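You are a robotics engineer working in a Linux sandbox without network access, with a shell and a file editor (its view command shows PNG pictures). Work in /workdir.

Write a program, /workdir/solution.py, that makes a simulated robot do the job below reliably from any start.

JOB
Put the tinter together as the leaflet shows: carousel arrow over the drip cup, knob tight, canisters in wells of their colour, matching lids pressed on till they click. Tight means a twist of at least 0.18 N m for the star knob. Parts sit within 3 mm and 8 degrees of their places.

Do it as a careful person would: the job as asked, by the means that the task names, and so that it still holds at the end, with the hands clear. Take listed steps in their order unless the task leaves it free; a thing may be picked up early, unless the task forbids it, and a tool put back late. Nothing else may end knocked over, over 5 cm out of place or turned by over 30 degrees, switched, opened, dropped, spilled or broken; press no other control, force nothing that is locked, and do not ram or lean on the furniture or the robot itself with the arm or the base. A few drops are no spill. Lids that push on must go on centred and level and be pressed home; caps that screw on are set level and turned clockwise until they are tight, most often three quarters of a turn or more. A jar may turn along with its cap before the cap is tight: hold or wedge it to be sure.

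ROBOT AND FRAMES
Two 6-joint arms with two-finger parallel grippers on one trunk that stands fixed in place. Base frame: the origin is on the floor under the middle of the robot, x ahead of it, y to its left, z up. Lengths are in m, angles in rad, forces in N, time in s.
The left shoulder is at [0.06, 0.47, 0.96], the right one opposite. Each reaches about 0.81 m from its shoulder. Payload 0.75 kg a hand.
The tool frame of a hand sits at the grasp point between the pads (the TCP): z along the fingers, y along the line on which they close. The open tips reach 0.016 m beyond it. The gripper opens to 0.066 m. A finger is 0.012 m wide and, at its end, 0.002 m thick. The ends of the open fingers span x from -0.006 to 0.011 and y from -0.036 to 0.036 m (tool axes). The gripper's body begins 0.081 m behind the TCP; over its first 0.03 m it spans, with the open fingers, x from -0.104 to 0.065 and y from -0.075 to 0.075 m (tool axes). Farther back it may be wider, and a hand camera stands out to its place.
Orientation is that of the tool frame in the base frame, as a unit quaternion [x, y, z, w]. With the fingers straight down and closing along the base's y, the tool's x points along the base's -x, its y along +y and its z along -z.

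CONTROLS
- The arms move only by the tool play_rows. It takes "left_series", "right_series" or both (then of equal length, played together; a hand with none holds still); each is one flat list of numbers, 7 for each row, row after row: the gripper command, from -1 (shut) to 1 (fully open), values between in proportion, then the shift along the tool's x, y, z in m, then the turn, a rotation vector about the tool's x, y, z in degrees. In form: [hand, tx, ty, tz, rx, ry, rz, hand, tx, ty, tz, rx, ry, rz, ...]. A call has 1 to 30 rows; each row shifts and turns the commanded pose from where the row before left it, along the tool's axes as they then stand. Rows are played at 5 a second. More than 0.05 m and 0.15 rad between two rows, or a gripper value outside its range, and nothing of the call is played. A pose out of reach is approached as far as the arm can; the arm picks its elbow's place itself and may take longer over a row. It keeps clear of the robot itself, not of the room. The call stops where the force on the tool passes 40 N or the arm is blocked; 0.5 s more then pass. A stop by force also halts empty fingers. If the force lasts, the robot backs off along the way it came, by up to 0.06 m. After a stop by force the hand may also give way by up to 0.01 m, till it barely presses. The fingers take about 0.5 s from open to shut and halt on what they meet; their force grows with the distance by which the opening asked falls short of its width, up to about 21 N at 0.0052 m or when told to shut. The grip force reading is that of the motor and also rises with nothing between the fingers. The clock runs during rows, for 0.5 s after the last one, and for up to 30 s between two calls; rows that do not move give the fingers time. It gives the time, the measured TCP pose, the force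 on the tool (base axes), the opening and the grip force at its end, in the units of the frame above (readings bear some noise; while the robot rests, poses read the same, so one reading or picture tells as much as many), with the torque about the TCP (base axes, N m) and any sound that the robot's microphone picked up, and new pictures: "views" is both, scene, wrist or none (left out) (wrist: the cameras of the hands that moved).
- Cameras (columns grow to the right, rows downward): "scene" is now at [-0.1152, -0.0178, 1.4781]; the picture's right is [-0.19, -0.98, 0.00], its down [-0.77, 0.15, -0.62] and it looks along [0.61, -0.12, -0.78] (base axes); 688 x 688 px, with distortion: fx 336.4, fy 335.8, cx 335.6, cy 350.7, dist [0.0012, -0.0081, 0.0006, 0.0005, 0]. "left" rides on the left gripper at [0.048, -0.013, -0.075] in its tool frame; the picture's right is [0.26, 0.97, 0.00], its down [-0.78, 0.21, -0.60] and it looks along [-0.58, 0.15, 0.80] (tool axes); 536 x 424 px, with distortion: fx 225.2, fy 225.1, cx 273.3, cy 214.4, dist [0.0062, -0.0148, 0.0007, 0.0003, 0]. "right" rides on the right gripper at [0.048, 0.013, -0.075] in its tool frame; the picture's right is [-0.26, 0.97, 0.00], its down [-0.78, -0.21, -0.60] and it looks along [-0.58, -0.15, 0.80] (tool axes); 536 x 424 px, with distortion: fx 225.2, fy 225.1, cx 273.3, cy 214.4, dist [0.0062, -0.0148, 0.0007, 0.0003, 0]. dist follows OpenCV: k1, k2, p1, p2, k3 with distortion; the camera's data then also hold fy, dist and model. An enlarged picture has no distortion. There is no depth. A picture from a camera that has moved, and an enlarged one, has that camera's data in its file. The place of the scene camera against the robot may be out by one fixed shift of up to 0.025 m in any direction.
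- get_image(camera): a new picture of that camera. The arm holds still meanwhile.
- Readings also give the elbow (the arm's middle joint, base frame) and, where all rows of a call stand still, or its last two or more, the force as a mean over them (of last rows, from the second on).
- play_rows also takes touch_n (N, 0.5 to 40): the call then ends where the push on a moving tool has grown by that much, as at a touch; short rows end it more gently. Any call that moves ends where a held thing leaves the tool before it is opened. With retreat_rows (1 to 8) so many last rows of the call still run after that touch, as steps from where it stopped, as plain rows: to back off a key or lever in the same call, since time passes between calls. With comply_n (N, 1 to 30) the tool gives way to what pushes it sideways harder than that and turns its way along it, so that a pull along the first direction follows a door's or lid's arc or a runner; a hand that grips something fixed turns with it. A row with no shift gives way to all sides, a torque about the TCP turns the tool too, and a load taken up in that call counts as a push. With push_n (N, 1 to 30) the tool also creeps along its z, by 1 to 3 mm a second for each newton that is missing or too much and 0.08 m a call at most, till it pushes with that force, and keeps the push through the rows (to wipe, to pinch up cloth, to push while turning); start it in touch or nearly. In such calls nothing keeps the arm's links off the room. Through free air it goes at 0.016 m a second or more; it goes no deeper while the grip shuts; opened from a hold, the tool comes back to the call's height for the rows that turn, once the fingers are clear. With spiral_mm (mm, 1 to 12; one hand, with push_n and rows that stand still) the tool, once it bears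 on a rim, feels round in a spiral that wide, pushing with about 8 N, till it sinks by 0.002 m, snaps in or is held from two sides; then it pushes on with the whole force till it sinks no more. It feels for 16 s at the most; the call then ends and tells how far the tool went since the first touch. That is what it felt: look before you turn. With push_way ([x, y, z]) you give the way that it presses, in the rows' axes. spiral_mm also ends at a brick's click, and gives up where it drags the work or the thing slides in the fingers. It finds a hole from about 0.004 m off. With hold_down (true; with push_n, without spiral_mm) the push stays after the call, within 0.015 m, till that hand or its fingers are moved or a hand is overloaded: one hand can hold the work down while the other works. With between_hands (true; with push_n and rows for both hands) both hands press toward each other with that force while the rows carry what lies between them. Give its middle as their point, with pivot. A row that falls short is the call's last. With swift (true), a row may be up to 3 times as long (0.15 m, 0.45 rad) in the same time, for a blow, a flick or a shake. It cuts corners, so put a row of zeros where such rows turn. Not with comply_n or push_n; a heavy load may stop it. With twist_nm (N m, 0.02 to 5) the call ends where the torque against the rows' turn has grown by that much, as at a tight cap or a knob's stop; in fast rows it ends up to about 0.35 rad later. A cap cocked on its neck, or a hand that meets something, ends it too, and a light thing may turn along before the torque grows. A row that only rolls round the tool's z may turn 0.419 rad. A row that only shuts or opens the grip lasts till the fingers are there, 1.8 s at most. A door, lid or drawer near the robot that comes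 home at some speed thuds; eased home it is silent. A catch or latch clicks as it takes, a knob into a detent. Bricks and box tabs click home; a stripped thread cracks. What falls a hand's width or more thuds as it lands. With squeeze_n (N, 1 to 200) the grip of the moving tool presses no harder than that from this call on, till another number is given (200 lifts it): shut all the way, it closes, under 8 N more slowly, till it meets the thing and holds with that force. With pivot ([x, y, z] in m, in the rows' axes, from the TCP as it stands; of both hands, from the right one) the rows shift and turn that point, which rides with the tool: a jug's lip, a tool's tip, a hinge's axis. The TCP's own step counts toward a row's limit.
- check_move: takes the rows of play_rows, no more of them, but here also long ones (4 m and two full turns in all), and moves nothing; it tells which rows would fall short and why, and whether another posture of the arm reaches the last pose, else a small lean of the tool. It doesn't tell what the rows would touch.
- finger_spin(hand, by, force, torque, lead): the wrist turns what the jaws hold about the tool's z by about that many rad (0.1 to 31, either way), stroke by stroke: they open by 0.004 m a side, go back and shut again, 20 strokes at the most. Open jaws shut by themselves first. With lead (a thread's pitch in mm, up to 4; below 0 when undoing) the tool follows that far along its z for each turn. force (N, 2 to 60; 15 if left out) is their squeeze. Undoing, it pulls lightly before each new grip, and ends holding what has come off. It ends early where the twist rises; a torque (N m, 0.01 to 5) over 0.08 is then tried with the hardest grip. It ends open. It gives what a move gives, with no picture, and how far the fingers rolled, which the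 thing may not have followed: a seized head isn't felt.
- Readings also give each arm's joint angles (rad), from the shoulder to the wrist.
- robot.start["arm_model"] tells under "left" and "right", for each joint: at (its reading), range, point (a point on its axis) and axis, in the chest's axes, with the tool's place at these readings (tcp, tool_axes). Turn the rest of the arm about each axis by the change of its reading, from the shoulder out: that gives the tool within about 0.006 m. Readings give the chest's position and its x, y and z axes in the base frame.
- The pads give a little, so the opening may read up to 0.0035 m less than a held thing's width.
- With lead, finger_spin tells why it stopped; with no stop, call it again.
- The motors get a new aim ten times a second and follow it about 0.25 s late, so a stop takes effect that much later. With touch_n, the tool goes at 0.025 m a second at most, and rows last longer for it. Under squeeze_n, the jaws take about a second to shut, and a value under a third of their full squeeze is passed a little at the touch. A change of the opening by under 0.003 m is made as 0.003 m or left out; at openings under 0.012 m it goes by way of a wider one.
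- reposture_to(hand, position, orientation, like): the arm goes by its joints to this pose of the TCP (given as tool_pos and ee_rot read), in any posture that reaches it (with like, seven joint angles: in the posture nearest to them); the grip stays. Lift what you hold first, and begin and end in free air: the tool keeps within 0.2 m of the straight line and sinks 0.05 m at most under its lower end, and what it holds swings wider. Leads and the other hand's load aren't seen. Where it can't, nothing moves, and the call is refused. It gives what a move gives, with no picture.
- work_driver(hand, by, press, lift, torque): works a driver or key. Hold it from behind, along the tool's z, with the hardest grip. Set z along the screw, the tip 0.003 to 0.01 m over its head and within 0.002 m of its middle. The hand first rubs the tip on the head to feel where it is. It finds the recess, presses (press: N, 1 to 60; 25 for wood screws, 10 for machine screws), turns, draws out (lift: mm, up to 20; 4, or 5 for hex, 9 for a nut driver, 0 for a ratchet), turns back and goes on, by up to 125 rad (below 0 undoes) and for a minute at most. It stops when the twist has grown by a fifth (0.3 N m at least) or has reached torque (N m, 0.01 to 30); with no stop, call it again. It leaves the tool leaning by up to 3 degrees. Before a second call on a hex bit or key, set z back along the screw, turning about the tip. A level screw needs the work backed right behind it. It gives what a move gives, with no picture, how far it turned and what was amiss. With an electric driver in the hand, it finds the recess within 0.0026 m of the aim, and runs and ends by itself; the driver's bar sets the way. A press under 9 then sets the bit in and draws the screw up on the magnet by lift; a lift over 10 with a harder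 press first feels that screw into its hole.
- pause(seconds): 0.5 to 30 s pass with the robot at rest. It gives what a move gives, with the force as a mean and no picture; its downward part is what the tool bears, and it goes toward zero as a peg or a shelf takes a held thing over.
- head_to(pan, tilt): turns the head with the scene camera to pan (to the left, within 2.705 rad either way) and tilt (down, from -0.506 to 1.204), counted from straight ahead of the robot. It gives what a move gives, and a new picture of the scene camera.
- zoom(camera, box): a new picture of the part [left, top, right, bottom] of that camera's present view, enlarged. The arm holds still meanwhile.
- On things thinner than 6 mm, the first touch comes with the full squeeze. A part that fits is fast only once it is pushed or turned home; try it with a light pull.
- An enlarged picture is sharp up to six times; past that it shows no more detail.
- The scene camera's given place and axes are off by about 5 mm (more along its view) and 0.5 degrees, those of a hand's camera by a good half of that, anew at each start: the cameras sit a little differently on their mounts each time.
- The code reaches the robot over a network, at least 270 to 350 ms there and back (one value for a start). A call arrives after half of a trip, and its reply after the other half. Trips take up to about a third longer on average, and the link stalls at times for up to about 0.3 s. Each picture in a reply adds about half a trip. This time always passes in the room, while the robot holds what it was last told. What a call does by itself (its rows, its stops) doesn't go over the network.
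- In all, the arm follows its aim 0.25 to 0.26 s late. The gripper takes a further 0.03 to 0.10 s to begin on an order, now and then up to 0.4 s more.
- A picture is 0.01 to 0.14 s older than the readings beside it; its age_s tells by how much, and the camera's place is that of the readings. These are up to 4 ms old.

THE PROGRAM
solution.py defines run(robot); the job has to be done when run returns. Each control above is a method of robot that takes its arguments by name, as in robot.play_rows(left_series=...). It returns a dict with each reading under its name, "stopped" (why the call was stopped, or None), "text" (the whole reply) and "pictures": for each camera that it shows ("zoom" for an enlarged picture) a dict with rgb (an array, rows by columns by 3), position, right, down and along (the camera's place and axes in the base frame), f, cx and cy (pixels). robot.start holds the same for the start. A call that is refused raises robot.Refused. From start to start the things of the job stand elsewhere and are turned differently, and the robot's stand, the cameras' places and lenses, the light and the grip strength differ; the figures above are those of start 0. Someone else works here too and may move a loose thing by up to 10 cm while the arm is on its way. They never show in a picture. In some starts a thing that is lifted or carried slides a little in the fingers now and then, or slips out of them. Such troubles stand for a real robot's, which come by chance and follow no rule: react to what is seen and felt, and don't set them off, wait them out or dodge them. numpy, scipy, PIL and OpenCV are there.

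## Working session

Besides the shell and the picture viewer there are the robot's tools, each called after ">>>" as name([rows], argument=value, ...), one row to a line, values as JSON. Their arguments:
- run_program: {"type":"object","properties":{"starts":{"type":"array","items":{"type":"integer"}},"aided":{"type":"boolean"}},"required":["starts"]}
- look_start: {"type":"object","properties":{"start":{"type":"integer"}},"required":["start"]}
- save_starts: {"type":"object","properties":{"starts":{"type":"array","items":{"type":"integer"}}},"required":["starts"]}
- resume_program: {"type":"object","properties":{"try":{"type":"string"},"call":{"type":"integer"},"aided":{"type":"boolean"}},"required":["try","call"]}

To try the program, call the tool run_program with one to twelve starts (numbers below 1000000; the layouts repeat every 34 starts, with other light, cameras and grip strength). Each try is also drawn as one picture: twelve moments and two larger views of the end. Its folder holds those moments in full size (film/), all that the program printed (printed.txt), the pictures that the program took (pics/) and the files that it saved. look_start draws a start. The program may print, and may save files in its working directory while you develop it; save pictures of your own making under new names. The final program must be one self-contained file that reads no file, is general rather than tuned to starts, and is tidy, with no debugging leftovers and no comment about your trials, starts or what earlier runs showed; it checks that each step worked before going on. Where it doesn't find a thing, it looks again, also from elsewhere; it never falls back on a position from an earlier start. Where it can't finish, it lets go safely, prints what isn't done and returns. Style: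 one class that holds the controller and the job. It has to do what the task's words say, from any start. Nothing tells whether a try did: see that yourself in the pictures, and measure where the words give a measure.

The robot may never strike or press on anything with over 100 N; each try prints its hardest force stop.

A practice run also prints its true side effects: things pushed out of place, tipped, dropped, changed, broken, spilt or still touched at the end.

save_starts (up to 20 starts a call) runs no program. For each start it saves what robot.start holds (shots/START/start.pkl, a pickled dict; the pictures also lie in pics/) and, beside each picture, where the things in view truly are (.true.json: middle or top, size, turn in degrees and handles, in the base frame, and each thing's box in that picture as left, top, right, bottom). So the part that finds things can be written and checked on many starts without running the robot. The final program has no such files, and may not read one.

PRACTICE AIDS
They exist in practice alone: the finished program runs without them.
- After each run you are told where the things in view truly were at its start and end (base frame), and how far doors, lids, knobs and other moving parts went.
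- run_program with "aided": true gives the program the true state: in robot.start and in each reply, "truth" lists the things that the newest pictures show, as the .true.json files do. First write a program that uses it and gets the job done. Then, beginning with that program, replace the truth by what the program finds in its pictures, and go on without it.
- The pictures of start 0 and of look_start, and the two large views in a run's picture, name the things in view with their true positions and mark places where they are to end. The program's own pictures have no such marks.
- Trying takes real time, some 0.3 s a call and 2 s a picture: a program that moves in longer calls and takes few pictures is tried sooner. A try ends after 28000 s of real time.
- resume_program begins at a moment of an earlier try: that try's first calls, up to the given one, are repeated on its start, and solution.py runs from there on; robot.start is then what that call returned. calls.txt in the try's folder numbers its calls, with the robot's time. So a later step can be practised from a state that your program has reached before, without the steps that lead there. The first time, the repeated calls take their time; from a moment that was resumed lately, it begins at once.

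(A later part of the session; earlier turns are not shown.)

```bash
cd /workdir; cat src/a_head.py src/b_shapes.py
```

```text
"""Assembles the carousel tinter.

The scene camera maps the table by fitting edge models of the parts to its pictures. Each part is
taken with a leaning hand whose camera looks straight down past the fingers; that camera measures
the held part against its seat, so the arm's own errors drop out.
"""
from itertools import combinations, islice, product
from types import SimpleNamespace as Record

import cv2
import numpy as np
from scipy.linalg import block_diag
from scipy.ndimage import distance_transform_edt
from scipy.spatial import ConvexHull
from scipy.spatial.transform import Rotation

MM = 1e-3
DEG = np.pi / 180
TABLE_Z = 0.74
UP = np.array([0.0, 0.0, 1.0])


# ---------------------------------------------------------------- poses

def pose(position=(0, 0, 0), turn=None):
    """4 x 4 pose from a position and a rotation matrix."""
    out = np.eye(4)
    out[:3, 3] = position
    if turn is not None:
        out[:3, :3] = turn
    return out


def rotation(vector):
    return cv2.Rodrigues(np.asarray(vector, float))[0]


def about_y(angle):
    c, s = np.cos(angle), np.sin(angle)
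    return np.array([[c, 0, s], [0, 1, 0], [-s, 0, c]])


def about_z(angle):
    c, s = np.cos(angle), np.sin(angle)
    return np.array([[c, -s, 0], [s, c, 0], [0, 0, 1]])


def rotation_vector(matrix):
    return Rotation.from_matrix(matrix[:3, :3]).as_rotvec()


def upright(position, yaw=0.0):
    return pose(position, about_z(yaw))


def inverse(frame):
    return pose(-frame[:3, :3].T @ frame[:3, 3], frame[:3, :3].T)


def carry(frame, points):
    return np.asarray(points) @ frame[:3, :3].T + frame[:3, 3]


def nudged(frame, step, pivot=None):
    """The pose turned by step[3:] about the pivot (its own origin by default), shifted by step[:3]."""
    pivot = frame[:3, 3] if pivot is None else pivot
    turn = rotation(step[3:])
    return pose(pivot + turn @ (frame[:3, 3] - pivot) + step[:3], turn @ frame[:3, :3])


def shifted(frame, shift):
    return pose(frame[:3, 3] + shift, frame[:3, :3])


def step_between(start, goal):
    """The step for which nudged(start, step) is the goal."""
    return np.r_[goal[:3, 3] - start[:3, 3], rotation_vector(goal[:3, :3] @ start[:3, :3].T)]


def stands(frame):
    return frame[2, 2] > 0.9


def wrapped(angle, period=2 * np.pi):
    return (angle + period / 2) % period - period / 2


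def spread(x, y, z, roll, pitch, yaw, axes=np.eye(3), lever=np.zeros(3)):
    """Root of a pose's covariance, from standard deviations in mm and degrees along the axes.

    The lever leads from the point about which it may turn to its origin."""
    root = block_diag(axes, axes) * [x * MM, y * MM, z * MM, roll * DEG, pitch * DEG, yaw * DEG]
    root[:3] += np.cross(root[3:].T, lever).T
    return root


FIXED = spread(0, 0, 0, 0, 0, 0)

# ---------------------------------------------------------------- shapes of the parts (mm)

PAINT = {
    'table': (176, 147, 102), 'base': (108, 124, 130), 'disc': (47, 46, 46), 'black': (26, 20, 15),
    'white': (236, 228, 212), 'orange': (243, 118, 28), 'brass': (160, 115, 25), 'steel': (150, 145, 140),
    'rod': (136, 110, 66), 'wood': (190, 148, 80), 'screw': (100, 88, 82), 'bore': (10, 9, 9),
    'shaded': (155, 144, 120), 'mirror': (98, 76, 40), 'paper': (215, 210, 195),
    'red': (192, 30, 12), 'green': (28, 124, 54), 'blue': (18, 80, 168), 'yellow': (242, 188, 12)}
WELL_ANGLES = {'green': 45 * DEG, 'red': 135 * DEG, 'blue': -45 * DEG, 'yellow': -135 * DEG}
TURN_PERIOD = {'canister': 360 * DEG, 'stirrer': 180 * DEG, 'knob': 60 * DEG}
WELL_RADIUS, BARREL_OFFSET, RING_OFFSET, RACK_PITCH = 60.0, 36.0, -90.0, 50.0


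def lathe(*profile, at=(0, 0), gap=(0, 0)):
    """A turned solid. Each (radius, height, paint, shade) also colours the face up to the next one;
    gap is the direction and half width of a sector that is left out."""
    return 'lathe', profile, at, gap


def prism(corners, bottom, top, paint, shade=0.7):
    """A convex upright prism, corners anticlockwise; shade is that of its sides."""
    return 'prism', np.array(corners, float), (bottom, top), (paint, shade)


def block(corners, paint):
    """The convex solid round these corners."""
    return 'block', np.array(corners, float), None, paint


def oblong(x0, x1, y0, y1, angle=0.0):
    return np.array([(x0, y0), (x1, y0), (x1, y1), (x0, y1)]) @ rotation(UP * angle)[:2, :2].T


def shape(*solids):
    """Tables of faces and edges, in metres, for ray casting and edge matching."""
    faces, colours, circles, prisms, lines = [], [], [], [], []
    for kind, outline, where, more in solids:
        if kind == 'lathe':
            sector = [np.cos(more[0]), np.sin(more[0]), np.cos(more[1]) if more[1] else 2.0]
            circles += [[*np.array([*where, r, z]) * MM, *sector] for r, z, *_ in outline if r]
            for (r0, z0, paint, shade), (r1, z1, *_) in zip(outline, outline[1:]):
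                faces.append([*np.array([*where, r0, z0, r1, z1]) * MM, *sector])
                colours.append(np.array(PAINT[paint]) * shade)
            continue
        if kind == 'block':
            hull = ConvexHull(outline * MM)
            prisms.append((hull.equations[:, :3], -hull.equations[:, 3], np.tile(PAINT[more], (hull.nsimplex, 1))))
            lines += [outline[list(pair)] * MM for pair in {p for s in hull.simplices for p in combinations(sorted(s), 2)}]
            continue
        low, high = (np.c_[outline, np.full(len(outline), z)] * MM for z in where)
        normals = np.cross(np.roll(low, -1, 0) - low, UP)
        normals = np.vstack([normals / np.linalg.norm(normals, axis=1)[:, None], UP, -UP])
        offsets = np.sum(normals * np.vstack([low, high[0], low[0]]), 1)
        prisms.append((normals, offsets, np.outer([more[1]] * len(low) + [1, more[1]], PAINT[more[0]])))
        lines += list(zip(high, np.roll(high, -1, 0)))
        if where[1] - where[0] > 1:
            lines += list(zip(low, np.roll(low, -1, 0))) + list(zip(low, high))
    circles, lines = np.array(circles).reshape(-1, 7), np.array(lines).reshape(-1, 2, 3)
    rims = np.vstack([circles[:, [0, 1, 3]] + np.outer(circles[:, 2], way) for way in ((1, 1, 0), (-1, -1, 0))])
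    extent = np.vstack([rims, lines.reshape(-1, 3)])
    low, high = extent.min(0), extent.max(0)
    return Record(faces=np.array(faces).reshape(-1, 9), colours=np.array(colours).reshape(-1, 3), circles=circles,
                  prisms=prisms, lines=lines, middle=(low + high) / 2, half=(high - low) / 2,
                  reach=np.linalg.norm(high - low) / 2)


def carousel_solids():
    yield lathe((0, 0, 'disc', .6), (114, 0, 'disc', .55), (114, 6, 'disc', 1), (18, 6, 'disc', .55),
                (18, 34, 'disc', 1.1), (8.4, 34, 'bore', 1), (8.4, 0))
    yield prism([(-82, 13.3), (-108, 0), (-82, -13.3)], 6, 6.2, 'white')
    for paint, angle in WELL_ANGLES.items():
        at = WELL_RADIUS * np.array([np.cos(angle), np.sin(angle)])
        yield lathe((27, 6, paint, .7), (27, 17, paint, 1), (23.3, 17, paint, .7), (23.3, 6), at=at, gap=(angle, 42 * DEG))
        yield lathe((23.3, 6.4, paint, .85), (0, 6.4), at=at)
        for y0, y1 in ((11, 13.8), (-13.8, -11)):
            yield prism(oblong(90, 103, y0, y1, angle), 6, 17, paint, 0.85)


def base_solids():
    yield prism(oblong(-124.7, 69.8, -64.8, 64.8), 0, 6, 'base', 0.8)
    yield lathe((32, 6, 'base', 1.1), (22.6, 22, 'base', .85), (22.6, 64, 'base', .6), (45, 64, 'base', .9),
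                (45, 70, 'base', 1), (8, 70, 'bore', 2), (8, 105.8, 'bore', 2), (6, 108, 'bore', 2),
                (3.8, 108, 'bore', 2), (3.8, 125, 'shaded', 1), (0, 125))
    yield lathe((26.7, 6, 'base', .65), (26.7, 12.7, 'base', 1.12), (23.2, 12.7, 'base', .65), (23.2, 8, 'base', 1), (0, 8), at=(RING_OFFSET, 0))
    yield lathe((3.5, 70, 'steel', .55), (3.5, 76.6, 'steel', 1.3), (0, 76.6), at=(-33, 0))
    for at in oblong(-113, 59, -53, 53):
        yield lathe((3.6, 6.3, 'screw', 1), (0, 6.3), at=at)


def canister_solids(paint):
    yield lathe((0, 0, 'shaded', 1), (23, 0, 'shaded', 1), (23, 25.6, paint, .8), (23, 57.4, 'white', .88),
                (23, 73.8, 'white', 1), (20.4, 73.8, 'shaded', .65), (20.4, 4, 'shaded', .17), (0, 4))
    yield lathe((0, 0, 'mirror', 1), (9.8, 0, 'mirror', 1), (9.8, 58, 'steel', 1), (6.9, 58, 'bore', 1), (6.9, 3, 'bore', 1),
                (0, 3), at=(BARREL_OFFSET, 0))


FINGER = np.array([(-1, 0, 16.8), (8.9, 0, 16.8), (8.9, 2, 16.8), (-1, 2, 16.8), (20.2, 25.7, -39), (19, 5.4, -36),
                   (-26.2, 7, -54), (-26.2, 28, -54)])
KNUCKLE = np.array([(19, 5, -36), (20.2, 26, -39), (28, 27, -46), (28, 5, -46), (28, 29, -68), (28, 4, -68),
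                    (-26.2, 6.5, -54), (-26.2, 4, -68), (-26.2, 29, -68)])
STAR = [(16.3 * np.cos(a * DEG), 16.3 * np.sin(a * DEG)) for k in range(0, 360, 60) for a in (k - 7, k + 7)]
SHAPES = {
    'base': shape(*base_solids()),
    'carousel': shape(*carousel_solids()),
    'cup': shape(lathe((0, 0, 'white', .7), (22.8, 0, 'white', .85), (22.8, 32, 'white', 1), (20.4, 32, 'white', .55),
                       (20.4, 4.5, 'white', .35), (0, 4.5))),
    'spacer': shape(lathe((8.3, 0, 'brass', .5), (15, 0, 'brass', .6), (15, 9, 'brass', 1), (8.3, 9, 'brass', .6), (8.3, 0))),
    'knob': shape(lathe((0, 0, 'black', 1), (12.4, 0, 'black', 1), (12.4, 16)), prism(STAR, 16, 27.4, 'black', 1)),
    'stirrer': shape(lathe((0, 0, 'black', 1), (19.4, 0, 'black', 1), (19.4, 4.4, 'black', 1), (5, 4.4, 'black', 1),
                           (5, 105, 'black', 1), (2.5, 108, 'black', 1), (0, 108)),
                     prism(oblong(-16.6, 16.6, -1.5, 1.5), 4.4, 44, 'black', 1)),
    'plunger': shape(lathe((0, 0, 'rod', 1), (6.4, 0, 'rod', 1), (6.4, 88.5, 'orange', .7), (9.4, 88.5, 'orange', .9),
                           (9.4, 104.2, 'orange', 1), (7.7, 106, 'orange', 1), (0, 106))),
    'finger': shape(block(FINGER, 'black')),
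    'other finger': shape(block(FINGER * [1, -1, 1], 'black')),
    'leaflet': shape(block([(x, y, z) for y in (-210, 210) for x, z in ((0, 0), (151, 264), (156, 261), (5, 0))], 'paper')),
    'rack': shape(prism(oblong(-18, 18, -102.4, 102.4), 0, 30, 'wood', 0.7))}
for _paint in WELL_ANGLES:
    SHAPES[_paint + ' canister'] = shape(*canister_solids(_paint))
    SHAPES[_paint + ' lid'] = shape(lathe((6.1, 0, _paint, .5), (19.8, 0, _paint, .5), (19.8, 6, _paint, .5), (24, 6, _paint, .7),
                                          (24, 16, _paint, 1), (6.1, 16, _paint, .4), (6.1, 0)))


def body(name, frame):
    """A thing on the map; its own token makes it equal to itself alone."""
    return Record(token=object(), name=name, kind=name.split()[-1], shape=SHAPES[name], pose=frame, seat=None, fast=False,
                  seen=0, support=0.0, missed=False, excused=False)


def lying(foot, middle, slope=0.0, roll=0.0):
    """A part on its side: the height of its foot and the way to its middle (mm), its axis' slope and its roll about that."""
    return pose(np.array([-middle, 0, foot]) * MM, about_y((90 - slope) * DEG) @ about_z(roll * DEG))


def flipped(height):
    return pose(height * MM * UP, about_y(np.pi))


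FALLEN = {'cup': [lying(22.8, 16), flipped(32)], 'spacer': [lying(15, 4.5)], 'knob': [lying(12.3, 14, 8), flipped(27.4)],
          'canister': [lying(23, 37, roll=68.5), lying(23, 37, roll=-68.5), flipped(73.8)],
          'stirrer': [lying(19.8, 54, -8.2, roll) for roll in (90, 50, 130)], 'lid': [lying(24, 8), flipped(16)],
          'plunger': [lying(6.4, 53, 1.9)]}
```

```bash
cd /workdir; cat src/e_arm.py src/f_plan.py
```

```text
# ---------------------------------------------------------------- arm geometry

TRUNK_FRONT, TRUNK_TOP = 0.21, 0.845
SOFTNESS = np.array([15, 2.8, 3.0, 14, 8, 0]) * 1e-3
FRICTION = np.array([5, 3, 7, 2.4, 1.9, 4.7]) * 1e-3
FIRST_DOUBT = block_diag(np.eye(6) * 2.3 * DEG, spread(14, 14, 5, .7, .7, .7), spread(1.5, 1.5, 1.5, .7, .7, .7)) ** 2
DRIFT = block_diag(np.eye(6) * 0.04 * DEG, spread(.5, .5, .4, 0, 0, 0), spread(0, 0, 0, .08, .08, .08)) ** 2


def leaning(heading, lean):
    """Tool axes for fingers that lean out toward the heading and close level, the camera on top."""
    return about_z(heading + np.pi) @ about_y(np.pi + lean)


def linkage(model, chest):
    """Lengths and limits of an arm from the robot's own model; its dummy third joint is left out."""
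    points, at = np.array(model['point']), model['at']
    upper = points[3] - points[1]
    return Record(shoulder=points[1] + chest, sense=np.sign(model['axis'][0][2]), upper=np.linalg.norm(upper),
                  crook=np.arcsin(np.cross(UP, upper) @ model['axis'][1] / np.linalg.norm(upper)) - at[1],
                  fore=np.linalg.norm(points[5] - points[3]), hand=np.linalg.norm(model['tcp'] - points[5]),
                  limits=np.delete(model['range'], 2, 0))


def forward(link, q):
    """Tool pose, elbow and wrist for six joint angles."""
    waist = about_z(link.sense * q[0])
    elbow = link.shoulder + waist @ about_y(q[1] + link.crook) @ UP * link.upper
    fore = waist @ about_y(q[1] + q[2])
    wrist = elbow + fore @ UP * link.fore
    axes = fore @ about_z(link.sense * q[3]) @ about_y(q[4]) @ about_z(link.sense * q[5])
    return pose(wrist + axes @ UP * link.hand, axes), elbow, wrist


def joints_for(link, tool):
    """Joint angles for a tool pose, one set for each way to hold the wrist; none if it is out of reach."""
    reach = tool[:3, 3] - tool[:3, 2] * link.hand - link.shoulder
    span = np.linalg.norm(reach)
    if not 0.12 < span < link.upper + link.fore:
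        return []
    waist, slope = np.arctan2(reach[1], reach[0]), np.arccos(reach[2] / span)
    upper = slope - np.arccos((span ** 2 + link.upper ** 2 - link.fore ** 2) / (2 * span * link.upper))
    fore = slope + np.arccos((span ** 2 + link.fore ** 2 - link.upper ** 2) / (2 * span * link.fore))
    rest = (about_z(waist) @ about_y(fore)).T @ tool[:3, :3]
    rolls = link.sense * np.array([np.arctan2(rest[1, 2], rest[0, 2]), np.arctan2(rest[2, 1], -rest[2, 0])])
    start, pitch = [link.sense * waist, upper - link.crook, fore - upper + link.crook], np.arccos(np.clip(rest[2, 2], -1, 1))
    return [np.array([*start, rolls[0], pitch, rolls[1]]),
            np.array([*start, wrapped(rolls[0] + np.pi), -pitch, wrapped(rolls[1] + np.pi)])]


def nearest(postures, like):
    if not postures:
        raise RuntimeError('a pose is out of reach')
    return min((like + wrapped(q - like) for q in postures), key=lambda q: np.abs(q - like).sum())


def true_tool(arm, q, error=None):
    """Where the tool truly is at these readings, given the errors of the joints, the mounting and the hand."""
    error = arm.error if error is None else error
    return nudged(forward(arm.link, q + error[:6])[0], error[6:12], arm.link.shoulder) @ nudged(np.eye(4), error[12:])


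def readings_for(arm, tool):
    """The joint readings at which the tool truly has this pose."""
    mounting = nudged(np.eye(4), arm.error[6:12], arm.link.shoulder)
    nominal = inverse(mounting) @ tool @ inverse(nudged(np.eye(4), arm.error[12:]))
    return [q - arm.error[:6] for q in joints_for(arm.link, nominal)]


def calibrate(arm, slopes, camera, covariance):
    """Kalman update of the arm's errors from where its camera was found to be."""
    expected = slopes @ arm.doubt @ slopes.T
    gain = arm.doubt @ slopes.T @ np.linalg.inv(expected)
    for _ in range(3):
        arm.error = arm.error + gain @ step_between(true_tool(arm, arm.joints) @ arm.mount, camera)
    arm.doubt = arm.doubt - gain @ (expected - covariance) @ gain.T


def give_and_friction(link, q, load):
    """How far the soft joints give under gravity and a downward load on the tool, and how far friction holds them back."""
    def energy(angles):
        tool, elbow, wrist = forward(link, angles)
        hand = 0.8 * (wrist[2] + 0.08 * tool[2, 2]) + 0.12 * carry(tool, (-0.05, 0, -0.11))[2]
        return 9.81 * (0.75 * elbow[2] + 0.35 * wrist[2] + hand) + load * tool[2, 3]

    torques = (energy(q) - np.array([energy(q + change) for change in 1e-4 * np.eye(6)])) / 1e-4
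    return SOFTNESS * torques, FRICTION + [0, 1.27e-3 * abs(torques[1]), 0, 0, 0, 0]


def awkwardness(link, q):
    """A cost for nearness to joint limits, a straight elbow or a straight wrist; infinite if too near."""
    margins = np.minimum(q - link.limits[:, 0], link.limits[:, 1] - q)
    margins = np.r_[margins - 0.06, q[2] - link.crook - 0.3, abs(q[4]) - 0.2]
    return np.sum((0.08 / (margins + 0.04)) ** 2) if margins.min() > 0 else np.inf


# ---------------------------------------------------------------- room for the hand

def skin(corners, pitch):
    """Points over the faces of the convex solid round the corners (mm)."""
    points = []
    for triangle in corners[ConvexHull(corners).simplices]:
        count = int(np.ptp(triangle, axis=0).max() / pitch * 2) + 1
        points += [np.array([i, j, count - i - j]) @ triangle / count for i in range(count + 1) for j in range(count + 1 - i)]
    cells = np.unique(np.round(np.array(points) / pitch), axis=0, return_index=True)[1]
    return np.vstack([corners, np.array(points)[cells]]) * MM


FINGER_SKIN = np.vstack([skin(FINGER, 9), skin(KNUCKLE, 14)])
HAND_SKIN = np.vstack([skin(np.array(list(product(*sides)), float), 16) for sides in (
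    [(-35, 35), (-85, 85), (-130, -68)], [(-104, -30), (-30, 30), (-140, -81)], [(30, 65), (-40, 40), (-115, -75)])])
PAD, FINGERTIP = np.array([4, 0, 10]) * MM, FINGER[0] * MM


def hand_points(arm, q, opening):
    """Points (x, y, z, radius) that fill out the hand and the forearm.

    The fingertips count as a little higher than they are: they are meant to come near what a part stands on."""
    tool = true_tool(arm, q)
    fingers = np.vstack([(FINGER_SKIN + [0, opening / 2, 0]) * [1, side, 1] for side in (1, -1)])
    raised = np.outer(np.clip(0.4 * fingers[:, 2] + 4 * MM, 0, 8 * MM), UP)
    points = np.vstack([carry(tool, fingers) + raised, carry(tool, HAND_SKIN)])
    _, elbow, wrist = forward(arm.link, q + arm.error[:6])
    limb = np.vstack([np.linspace(elbow, wrist, 9), np.linspace(wrist, carry(tool, [0, 0, -0.13]), 3)])
    return np.vstack([np.c_[points, np.zeros(len(points))], np.c_[limb, np.full(len(limb), 0.045)]])


def gaps_to(bodies, points):
    """The least distance of the points (x, y, z, radius) from each body, then from the table and the trunk.

    The room under the carousel counts as taken, since hands come from above."""
    places, radii = points[:, :3], points[:, 3]
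    gaps = np.full(len(bodies), 0.05)
    for index, thing in enumerate(bodies):
        local = carry(inverse(thing.pose), places)
        near = np.all(np.abs(local - thing.shape.middle) < thing.shape.half + 0.05 + radii[:, None], 1)
        if near.any():
            x, y, z = local[near].T[:, :, None]
            cx, cy, r0, z0, r1, z1 = thing.shape.faces[thing.shape.faces[:, 5] > thing.shape.faces[:, 3], :6].T
            below = z0 - z - (0.07 if thing.kind == 'carousel' else 0)
            apart = [np.maximum(np.hypot(x - cx, y - cy) - np.maximum(r0, r1), np.maximum(below, z - z1))]
            apart += [np.max(local[near] @ normals.T - offsets, 1)[:, None] for normals, offsets, _ in thing.shape.prisms]
            gaps[index] = min(0.05, np.min(np.hstack(apart).min(1) - radii[near]))
    trunk = np.maximum(places[:, 0] - TRUNK_FRONT, places[:, 2] - TRUNK_TOP)
    return np.r_[gaps, np.min(places[:, 2] - radii) - TABLE_Z, np.min(trunk - radii)]


# ---------------------------------------------------------------- choosing grasps

def handling(height, width, mouths, period=None, weight=0.2):
    """How a kind of part is taken (mm, N): the height and width at which it is gripped, the heights over its seat at
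    which it has to enter something, and the turn after which it looks the same to the fingers (None if it is round)."""
    return Record(height=height * MM, width=width * MM, mouths=np.array(mouths) * MM, period=period, weight=weight)


HANDLING = {
    'cup': handling(22, 45.6, [4.7]), 'carousel': handling(26, 36, [55, 36, 6.6], 360 * DEG, weight=3.7),
    'spacer': handling(9, 30, [21, 4]), 'knob': handling(22, 31.6, [4.6]),
    'canister': handling(67, 46, [10.6], 360 * DEG, weight=0.7), 'stirrer': handling(97, 10, [70]),
    'lid': handling(11, 48, [44, 6.8]), 'plunger': handling(97, 18.8, [55])}
LEANS, ANY_LEAN, HEADINGS = np.arange(0, 61, 10) * DEG, np.arange(-170, 181, 10) * DEG, np.arange(0, 360, 10) * DEG
JAW_ROOM, HOVER, LIFT, RACK_DEPTH, KNOB_PITCH = 16 * MM, 20 * MM, 45 * MM, 24 * MM, 1.25 * MM
STOCK = {'carousel': 1, 'base': 1, 'leaflet': 1, **{f'{paint} {kind}': 1 for kind in ('canister', 'lid') for paint in WELL_ANGLES},
         'cup': 1, 'stirrer': 4, 'plunger': 4, 'knob': 1, 'spacer': 1}
LOOSE, SEATED, UNSURE = spread(1.2, 1.2, 0, 0, 0, 3), spread(.5, .5, 0, 0, 0, .5), spread(1, 1, 2, 1, 1, 1)


def is_loose(thing):
    """Whether this is a part that has yet to be fitted."""
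    return thing.kind in HANDLING and (thing.seat is None or thing.seat.wayside)


def play_of(thing):
    """How far a thing may be from where the map has it; a stirrer shows too little in its canister to be corrected."""
    if thing.seat:
        return FIXED if thing.kind == 'stirrer' else SEATED
    return SEATED if thing.kind == 'base' else LOOSE


def grasp_on(kind, lean, heading):
    """The tool's pose in the frame of the part that it holds."""
    axes = leaning(heading, lean)
    return pose(HANDLING[kind].height * UP - axes @ PAD, axes)


def grasps_at(arm, kind, frame, rise, obstacles, leans=LEANS):
    """Rows (cost, lean, heading, six joints) for the ways to hold a part at the frame and to lift it by rise."""
    rows = []
    obstacles = [other for other in obstacles
                 if np.linalg.norm(other.pose[:2, 3] - frame[:2, 3]) < 0.25 + other.shape.reach]
    for lean, heading in product(leans, HEADINGS):
        tool = frame @ grasp_on(kind, lean, heading)
        slant, roll = np.arccos(np.clip(-tool[2, 2], -1, 1)), np.arcsin(abs(tool[2, 1]) * 0.999)
        if slant > 65 * DEG or roll > 35 * DEG:
            continue
        high = readings_for(arm, shifted(tool, rise * UP))
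        for q in readings_for(arm, tool) if high else []:
            cost = max(awkwardness(arm.link, q), awkwardness(arm.link, nearest(high, q)))
            if cost < np.inf:
                gaps = gaps_to(obstacles, hand_points(arm, q, HANDLING[kind].width + JAW_ROOM))
                if gaps.min() > 3 * MM:
                    cost += np.sum((7 * MM / gaps) ** 2) + ((slant - 30 * DEG) / (25 * DEG)) ** 2 + (roll / (15 * DEG)) ** 2
                    rows.append([cost, lean, heading, *q])
    return np.array(rows).reshape(-1, 9)


def best_pair(takes, puts, period):
    """The cheapest way to take a part that also serves to put it down: cost, take, put.

    Without a period the part may be put down at any turn."""
    if not len(takes) or not len(puts):
        return np.inf, None, None
    change = takes[:, None] - puts
    costs = takes[:, :1] + puts[:, 0] + 0.15 * np.sum(change[..., 6:] ** 2, -1)
    costs[np.abs(change[..., 1]) > DEG] = np.inf
    if period:
        costs[np.abs(wrapped(change[..., 2])) > DEG] = np.inf
    take, put = np.unravel_index(costs.argmin(), costs.shape)
    return costs[take, put], takes[take], puts[put]


def seat_on(host, name, wayside=False):
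    """Where a part of this name belongs on its host, and how deep it enters there."""
    kind, angle = name.split()[-1], WELL_ANGLES.get(name.split()[0], 0)
    place = {'cup': (RING_OFFSET, 0, 8), 'carousel': (0, 0, 70), 'spacer': (0, 0, 34), 'knob': (0, 0, 120.4),
             'canister': (WELL_RADIUS * np.cos(angle), WELL_RADIUS * np.sin(angle), 6.4),
             'stirrer': (0, 0, 4), 'lid': (0, 0, 67.8), 'plunger': (BARREL_OFFSET, 0, 3)}[kind]
    local = upright(np.array(place) * MM, angle * (kind == 'canister'))
    return Record(wayside=wayside, host=host, local=local, mouths=HANDLING[kind].mouths, depth=HANDLING[kind].mouths[0])


def seat_at(frame, depth=0.0):
    """A place on the table, or this deep in the rack, where a part rests for a while."""
    return Record(wayside=True, host=None, local=frame, mouths=[depth] if depth else [], depth=depth)


def pose_of(seat):
    return seat.local if seat.host is None else seat.host.pose @ seat.local


def finished_top(base):
    """The carousel and what stands on it, as they will be at the end."""
    bodies = [body('carousel', base.pose @ seat_on(base, 'carousel').local)]
    for paint in WELL_ANGLES:
        canister = body(paint + ' canister', bodies[0].pose @ seat_on(bodies[0], paint + ' canister').local)
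        bodies += [canister] + [body(name, canister.pose @ seat_on(canister, name).local) for name in ('stirrer', paint + ' lid', 'plunger')]
    return bodies


def footprint(part):
    """The radius within which a standing part stays, however it is turned."""
    return np.max(np.abs(part.shape.middle[:2]) + part.shape.half[:2])
```

```bash
cd /workdir; cat src/g_robot.py
```

```text
# ---------------------------------------------------------------- the robot and its job

class Assembler:
    """Drives both arms, keeps the map of the table and works through the leaflet."""

    def __init__(self, robot):
        self.robot, self.things, self.arms = robot, [], []
        self.scene_error, self.last_seen, self.doubted = np.eye(4), {}, []
        self.sounds, self.twists = '', []
        start = robot.start
        for name, side in (('left', 1), ('right', -1)):
            mount = inverse(self.read_tool(start, name)) @ view_of(start['pictures'][name]).given
            self.arms.append(Record(
                name=name, link=linkage(start['arm_model'][name], np.array(start['chest position'])),
                rest=pose([0.34, 0.48 * side, 1.08], leaning(-50 * DEG * side, 45 * DEG)), parked=False,
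                given_mount=mount, mount=mount,
                error=np.zeros(18), doubt=FIRST_DOUBT, bias=np.zeros(6), aim=None, jaws=1.0, held=None, grip=None))
        self.note(start)

    # ---- moving

    @staticmethod
    def read_tool(reply, name):
        return pose(reply[name + '_tool_pos'], Rotation.from_quat(reply[name + '_ee_rot']).as_matrix())

    def note(self, reply):
        """Takes the readings of a reply."""
        for arm in self.arms:
            rough = np.delete(reply[arm.name + '_joint angles'], 2)
            arm.joints = nearest(joints_for(arm.link, self.read_tool(reply, arm.name)) or [rough], rough)
            arm.width = reply[arm.name + '_gripper_width']
            self.follow(arm)
        return reply

    @staticmethod
    def follow(arm):
        arm.tool = true_tool(arm, arm.joints)
        if arm.held:
            arm.held.pose = arm.tool @ arm.grip

    @staticmethod
    def aim_for(arm, q, way, push=0.0):
        """The joints to command so that the arm, moving this way and pushing down so hard, comes to rest at q."""
        give, friction = give_and_friction(arm.link, q, (HANDLING[arm.held.kind].weight if arm.held else 0) - push)
        return q - give + friction * np.clip(way / 2e-3, -1, 1) + arm.bias

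    @staticmethod
    def rows_to(arm, joints):
        """Rows that take the commanded pose to that of these joints."""
        start, goal, rows = arm.aim, forward(arm.link, joints)[0], []
        step = step_between(start, goal)
        count = int(max(np.linalg.norm(step[:3]) / 0.045, np.linalg.norm(step[3:]) / 0.145)) + 1
        for share in np.arange(1, count + 1) / count:
            change = inverse(arm.aim) @ nudged(start, step * share)
            rows.append([arm.jaws, *change[:3, 3], *rotation_vector(change) / DEG])
            arm.aim = nudged(start, step * share)
        return rows

    def moved(self, arm, reply):
        """Takes the reply to a move, and notices if the part has left the fingers."""
        self.note(reply)
        arm.parked = False
        self.sounds += reply.get('heard') or ''
        if reply['stopped']:
            self.say('STOP', reply['stopped'])  # dev
            arm.aim = forward(arm.link, self.aim_for(arm, arm.joints, np.zeros(6)))[0]
        if arm.held and ('left the tool' in (reply['stopped'] or '') or arm.width < HANDLING[arm.held.kind].width - 6 * MM):
            part, arm.held = arm.held, None
            self.forget(part)
            raise RuntimeError(f'the {part.name} slipped out of the fingers')
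        return reply

    def play(self, arm, rows, **options):
        for first in range(0, len(rows), 30):
            series = [float(value) for row in rows[first:first + 30] for value in row]
            reply = self.moved(arm, self.robot.play_rows(**{arm.name + '_series': series}, **options))
            if reply['stopped']:
                break
        return reply

    def glide(self, arm, *goals, pace=0.02, push=0.0, free=True, **options):
        """Moves the tool through the goals on straight lines, by pace for each row. In free air it learns from the miss."""
        tool, q, rows = arm.tool, arm.joints, []
        for goal in goals:
            step = step_between(tool, goal)
            count = int(max(np.linalg.norm(step[:3]) / pace, np.linalg.norm(step[3:]) / 0.125)) + 1
            for share in np.arange(1, count + 1) / count:
                before, q = q, nearest(readings_for(arm, nudged(tool, step * share)), q)
                rows += self.rows_to(arm, self.aim_for(arm, q, (q - before) * count, push))
            tool = goal
        reply = self.play(arm, rows + [[arm.jaws, 0, 0, 0, 0, 0, 0]], **options)
        self.trace('glide', arm, q, (q - before) * count, free, goal)  # dev
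        if free:
            if reply['stopped']:
                raise RuntimeError(f'the {arm.name} arm was stopped: {reply["stopped"]}')
            arm.bias = arm.bias + 0.3 * np.clip(q - arm.joints, -0.01, 0.01)
        return reply

    def press(self, arm, tool, force):
        """Bears down with this force at the tool pose and lets up again, all in one call so that no sound is missed."""
        q = nearest(readings_for(arm, tool), arm.joints)
        pushes = force * np.array([0.2, 0.4, 0.55, 0.7, 0.8, 0.9, 1, 1, 1, 1, 0.6, 0.3, 0])
        self.play(arm, [row for push in pushes for row in self.rows_to(arm, self.aim_for(arm, q, np.zeros(6), push))])
        self.say('  pressed', force, self.sounds, step_between(tool, arm.tool) * 1e3)  # dev

    def set_jaws(self, arm, width, **options):
        arm.jaws = float(np.clip((width + 0.3 * MM) / (33 * MM) - 1, -1, 1)) if width else -1.0
        return self.play(arm, [[arm.jaws, 0, 0, 0, 0, 0, 0]], **options)

    def swing(self, arm, q):
        """Goes to q on a straight line of the joints; by rows where the robot finds no way by itself."""
        aim = self.aim_for(arm, q, q - arm.joints)
        tool = forward(arm.link, aim)[0]
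        try:
            reply = self.robot.reposture_to(hand=arm.name, position=tool[:3, 3].tolist(), like=np.insert(aim, 2, 0).tolist(),
                                            orientation=Rotation.from_matrix(tool[:3, :3]).as_quat().tolist())
            arm.aim = tool
            self.moved(arm, reply)
        except self.robot.Refused:
            self.say('refused', arm.joints * 10, q * 10)  # dev
            path = np.linspace(arm.joints, q, int(np.abs(q - arm.joints).max() / 0.1) + 2)[1:]
            reply = self.play(arm, [row for stop in path for row in self.rows_to(arm, self.aim_for(arm, stop, q - arm.joints))])
        if reply['stopped'] or np.linalg.norm(step_between(true_tool(arm, q), arm.tool)[:3]) > 0.03:
            raise RuntimeError(f'the {arm.name} arm was held up: {reply["stopped"]}')

    def room_at(self, arm, q):
        """The least gap between the arm, with what it holds, and anything else."""
        points = hand_points(arm, q, arm.width)
        if arm.held:
            rims = carry(true_tool(arm, q) @ arm.grip, outline(arm.held.shape, UP, 10 * MM)[0])
            points = np.vstack([points, np.c_[rims, np.zeros(len(rims))]])
        return gaps_to([thing for thing in self.things if thing is not arm.held], points).min()

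    @staticmethod
    def raised(arm, q, height):
        """Joints with the tool this much higher: straight up where the arm reaches, else by lifting its shoulder."""
        for lift in np.linspace(0, height / 0.6, 5):
            tool = true_tool(arm, q - lift * np.eye(6)[1])
            postures = readings_for(arm, pose(true_tool(arm, q)[:3, 3] + height * UP, tool[:3, :3]))
            if postures and awkwardness(arm.link, nearest(postures, q)) < np.inf and np.abs(nearest(postures, q) - q).max() < 1:
                return nearest(postures, q)
        return q - height / 0.6 * np.eye(6)[1]

    def travel(self, arm, goal):
        """Goes to the joints of the goal, by way of raised places where that is needed to pass over everything."""
        start = arm.joints
        ends = [(true_tool(arm, q)[:2, 3], self.room_at(arm, q)) for q in (start, goal)]

        def clear(q):
            place = true_tool(arm, q)[:2, 3]
            wanted = min(0.75 * room - MM + 0.25 * max(np.linalg.norm(place - end) - 0.02, 0) for end, room in ends)
            return self.room_at(arm, q) > min(wanted, 0.028)

        for first, last in sorted(product((0, 0.04, 0.08, 0.13, 0.2, 0.3), repeat=2), key=lambda pair: sum(pair) + max(pair)):
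            stops = [start] + [self.raised(arm, q, height) for q, height in ((start, first), (goal, last)) if height] + [goal]
            path = [q for a, b in zip(stops, stops[1:]) for q in np.linspace(a, b, int(np.abs(b - a).sum() / 0.06) + 2)]
            if all(clear(q) for q in path):
                self.say('  travel', first, last)  # dev
                for q in stops[1:]:
                    self.swing(arm, q)
                return
        raise RuntimeError(f'the {arm.name} arm has no free way')

    def other(self, arm):
        return self.arms[arm is self.arms[0]]

    def park(self, arm):
        if not arm.parked:
            self.travel(arm, min(readings_for(arm, arm.rest), key=lambda q: abs(q[3])))
            arm.parked = True

    # ---- seeing

    def picture(self, camera, box=None):
        if box is None:
            return view_of(self.robot.get_image(camera=camera)['pictures'][camera])
        return view_of(self.robot.zoom(camera=camera, box=[float(edge) for edge in box])['pictures']['zoom'])

    def table_view(self):
        """The table as the scene camera shows it, in three enlargements."""
        wide = view_of(self.robot.start['pictures']['scene'])
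        half, size = 0.36 * wide.focal[0], np.array(wide.blind.shape[::-1])
        middles = np.clip(project(wide, wide.given, [(0.5, y, 0.78) for y in (-0.05, 0.3, -0.4)]), half, size - half)
        return panorama([self.picture('scene', [*middle - half, *middle + half]) for middle in middles])

    def named(self, name):
        return [thing for thing in self.things if thing.name == name]

    def forget(self, thing):
        self.things.remove(thing)
        self.last_seen[thing.name] = thing.pose[:3, 3]

    def seek(self, view, camera, names, doubted=()):
        """Adds the missing things of these names that the view shows, standing or fallen, except for doubted sightings."""
        for name in names:
            kind, missing, found = name.split()[-1], STOCK[name] - len(self.named(name)), []
            for rest in [pose(UP * 6 * MM * (kind == 'plunger'))] + FALLEN.get(kind, []):
                clear = [thing for thing in found if stands(thing.pose) and (thing.score > 0.4 or name not in self.last_seen)]
                if len(best_apart(clear, self.things, missing)) < missing:
                    found += search(view, camera, self.things, name, missing, rest)
            if name in self.last_seen and missing:  # dev
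                self.say('  seek', name, *[(round(t.score, 2), np.round(t.pose[:3, 3], 3).tolist(), round(t.pose[2, 2], 1)) for t in sorted(found, key=lambda t: -t.score)[:4]])  # dev
            self.things += [thing for thing in best_apart(found, self.things, missing)
                            if not any(np.allclose(thing.pose[:3, 2:], other.pose[:3, 2:], atol=[0.2, 0.004]) for other in doubted)]

    def map_afresh(self, view, camera):
        """Finds everything, and from that the camera's true pose."""
        for names in (('carousel', 'base'), STOCK):
            self.seek(view, camera, names)
            spreads = dict.fromkeys(range(len(self.things)), spread(20, 20, 0, 0, 0, 5))
            camera, _ = fit([view], camera, spread(0, 0, 15, .5, .5, 0), self.things, spreads, (5, 4, 3, 2))
        return camera

    def check_map(self, view, camera):
        """Forgets what is no longer in its place; returns the camera's true pose."""
        spreads = {index: play_of(thing) for index, thing in enumerate(self.things)}
        camera, _ = fit([view], camera, spread(1, 1, 1, .1, .1, .1), self.things, spreads, (3, 2))
        scores = [thing.support * colour_support(view, camera, self.things, index) for index, thing in enumerate(self.things)]
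        for thing, score in list(zip(self.things, scores)):
            self.say('  survey', thing.name, int(thing.seen), thing.support, score, bool(thing.seat))  # dev
            thing.excused, thing.missed = thing.excused or thing.missed, False
            if is_loose(thing) and score < 0.12 and thing.seen > 12:
                self.forget(thing)
        return camera

    def survey(self):
        """Maps the table with both arms out of the way: keeps what is still in its place and seeks the rest."""
        for arm in self.arms:
            self.park(arm)
        view = self.table_view()
        camera = self.scene_error @ view.given
        balance(view, camera)
        camera = self.check_map(view, camera) if self.things else self.map_afresh(view, camera)
        self.scene_error = camera @ inverse(view.given)
        self.seek(view, camera, STOCK, self.doubted)
        places = [plunger.pose[:2, 3] for plunger in self.named('plunger') if stands(plunger.pose)]
        if len(places) > 1 and not self.named('rack'):
            along = np.linalg.svd(places - np.mean(places, 0))[2][0]
            self.things.append(body('rack', upright([*np.mean(places, 0), TABLE_Z], np.arctan2(along[1], along[0]) + np.pi / 2)))
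        self.shown('survey', view, camera)  # dev

    def scout(self, name):
        """Looks for a missing thing with the hands' cameras: from over its last place first, then over the rest of the table."""
        last = self.last_seen.get(name, np.array([0.5, 0, TABLE_Z]))
        spots = table_spots(0.22, (0.3, 0.8), (-0.55, 0.5))
        for spot in [last, *sorted(spots, key=lambda other: np.linalg.norm(other - last))]:
            aloft = pose([*spot[:2], TABLE_Z + 0.21])
            ways = [(way, arm) for arm in self.arms for way in grasps_at(arm, 'lid', aloft, 0, self.things, LEANS[3:])]
            if ways:
                way, arm = min(ways, key=lambda option: option[0][0])
                self.park(self.other(arm))
                self.travel(arm, way[3:])
                self.set_jaws(arm, 66 * MM)
                view, camera = self.look(arm)
                balance(view, camera)
                self.seek(view, camera, [name])
                self.shown('scout', view, camera)  # dev
                if len(self.named(name)) == STOCK[name]:
                    return

    def find_camera(self, arm):
        """Finds how the hand's camera sits, and then where the arm truly is."""
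        view = self.picture(arm.name)
        mount, support = find_mount(view, arm.mount, arm.width)
        self.say('mount', arm.name, step_between(arm.mount, mount) * 1e3, support)  # dev
        arm.mount = mount
        self.look(arm)

    def look(self, arm, unsure=None):
        """Corrects the arm, the things in view and the held part's place in the fingers from the hand's camera.

        The height and tilt of the unsure part are measured too. Returns the view and the camera's pose."""
        view = self.picture(arm.name)
        mask_fingers(view, arm.mount, arm.width)
        arm.joints = nearest(joints_for(arm.link, view.given @ inverse(arm.given_mount)) or [arm.joints], arm.joints)
        self.follow(arm)
        camera = arm.tool @ arm.mount
        arm.doubt = arm.doubt + DRIFT
        slopes = np.transpose([step_between(camera, true_tool(arm, arm.joints, arm.error + change) @ arm.mount)
                               for change in 1e-5 * np.eye(18)]) / 1e-5
        doubt = np.linalg.cholesky(slopes @ arm.doubt @ slopes.T)
        spreads = {index: UNSURE if thing is unsure else play_of(thing) for index, thing in enumerate(self.things)
                   if thing is not arm.held and thing.kind != 'leaflet'}
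        before = camera  # dev
        if np.linalg.norm(doubt[:3]) > 2 * MM:
            edges = visible_edges(view, camera, self.things, spreads)
            camera = nudged(camera, -rough_step(view, camera, edges, camera[:3, 3], doubt))
            if arm.held:
                arm.held.pose = camera @ inverse(arm.mount) @ arm.grip
        camera, covariance = fit([view], camera, doubt, self.things, spreads, (7, 4, 2, 2))
        calibrate(arm, slopes, camera, covariance)
        self.follow(arm)
        for thing in self.things:
            thing.missed |= is_loose(thing) and thing is not arm.held and not thing.excused and thing.seen > 30 and thing.support < 0.05
        old = arm.held and arm.held.pose  # dev
        if arm.held:
            self.find_held(arm, view, camera)
        self.looked(arm, [view], before, camera, step_between(old, arm.held.pose) if arm.held else 0)  # dev
        return view, camera

    def find_held(self, arm, view, camera):
        """Measures how the part sits in the fingers; if it isn't seen where it was, it is sought farther down."""
        part, start, trials = arm.held, arm.held.pose, []
        axes = np.column_stack([np.cross(arm.tool[:3, 1], start[:3, 2]), arm.tool[:3, 1], start[:3, 2]])
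        slide = spread(1.5, .4, 1, .3, 1, 2, axes, -HANDLING[part.kind].height * start[:3, 2])
        for drop in np.array([0, 3, 6, 9, 13, 18]) * MM:
            part.pose = shifted(start, -drop * UP)
            fit([view], camera, FIXED, self.things, {self.things.index(part): slide}, (7, 4, 2, 2))
            trials.append((part.support - 0.2 * (drop > 0), part.pose))
            if trials[0][0] > 0.5 or part.seen < 9:
                break
        part.pose = max(trials, key=lambda trial: trial[0])[1]
        arm.grip = inverse(arm.tool) @ part.pose
```

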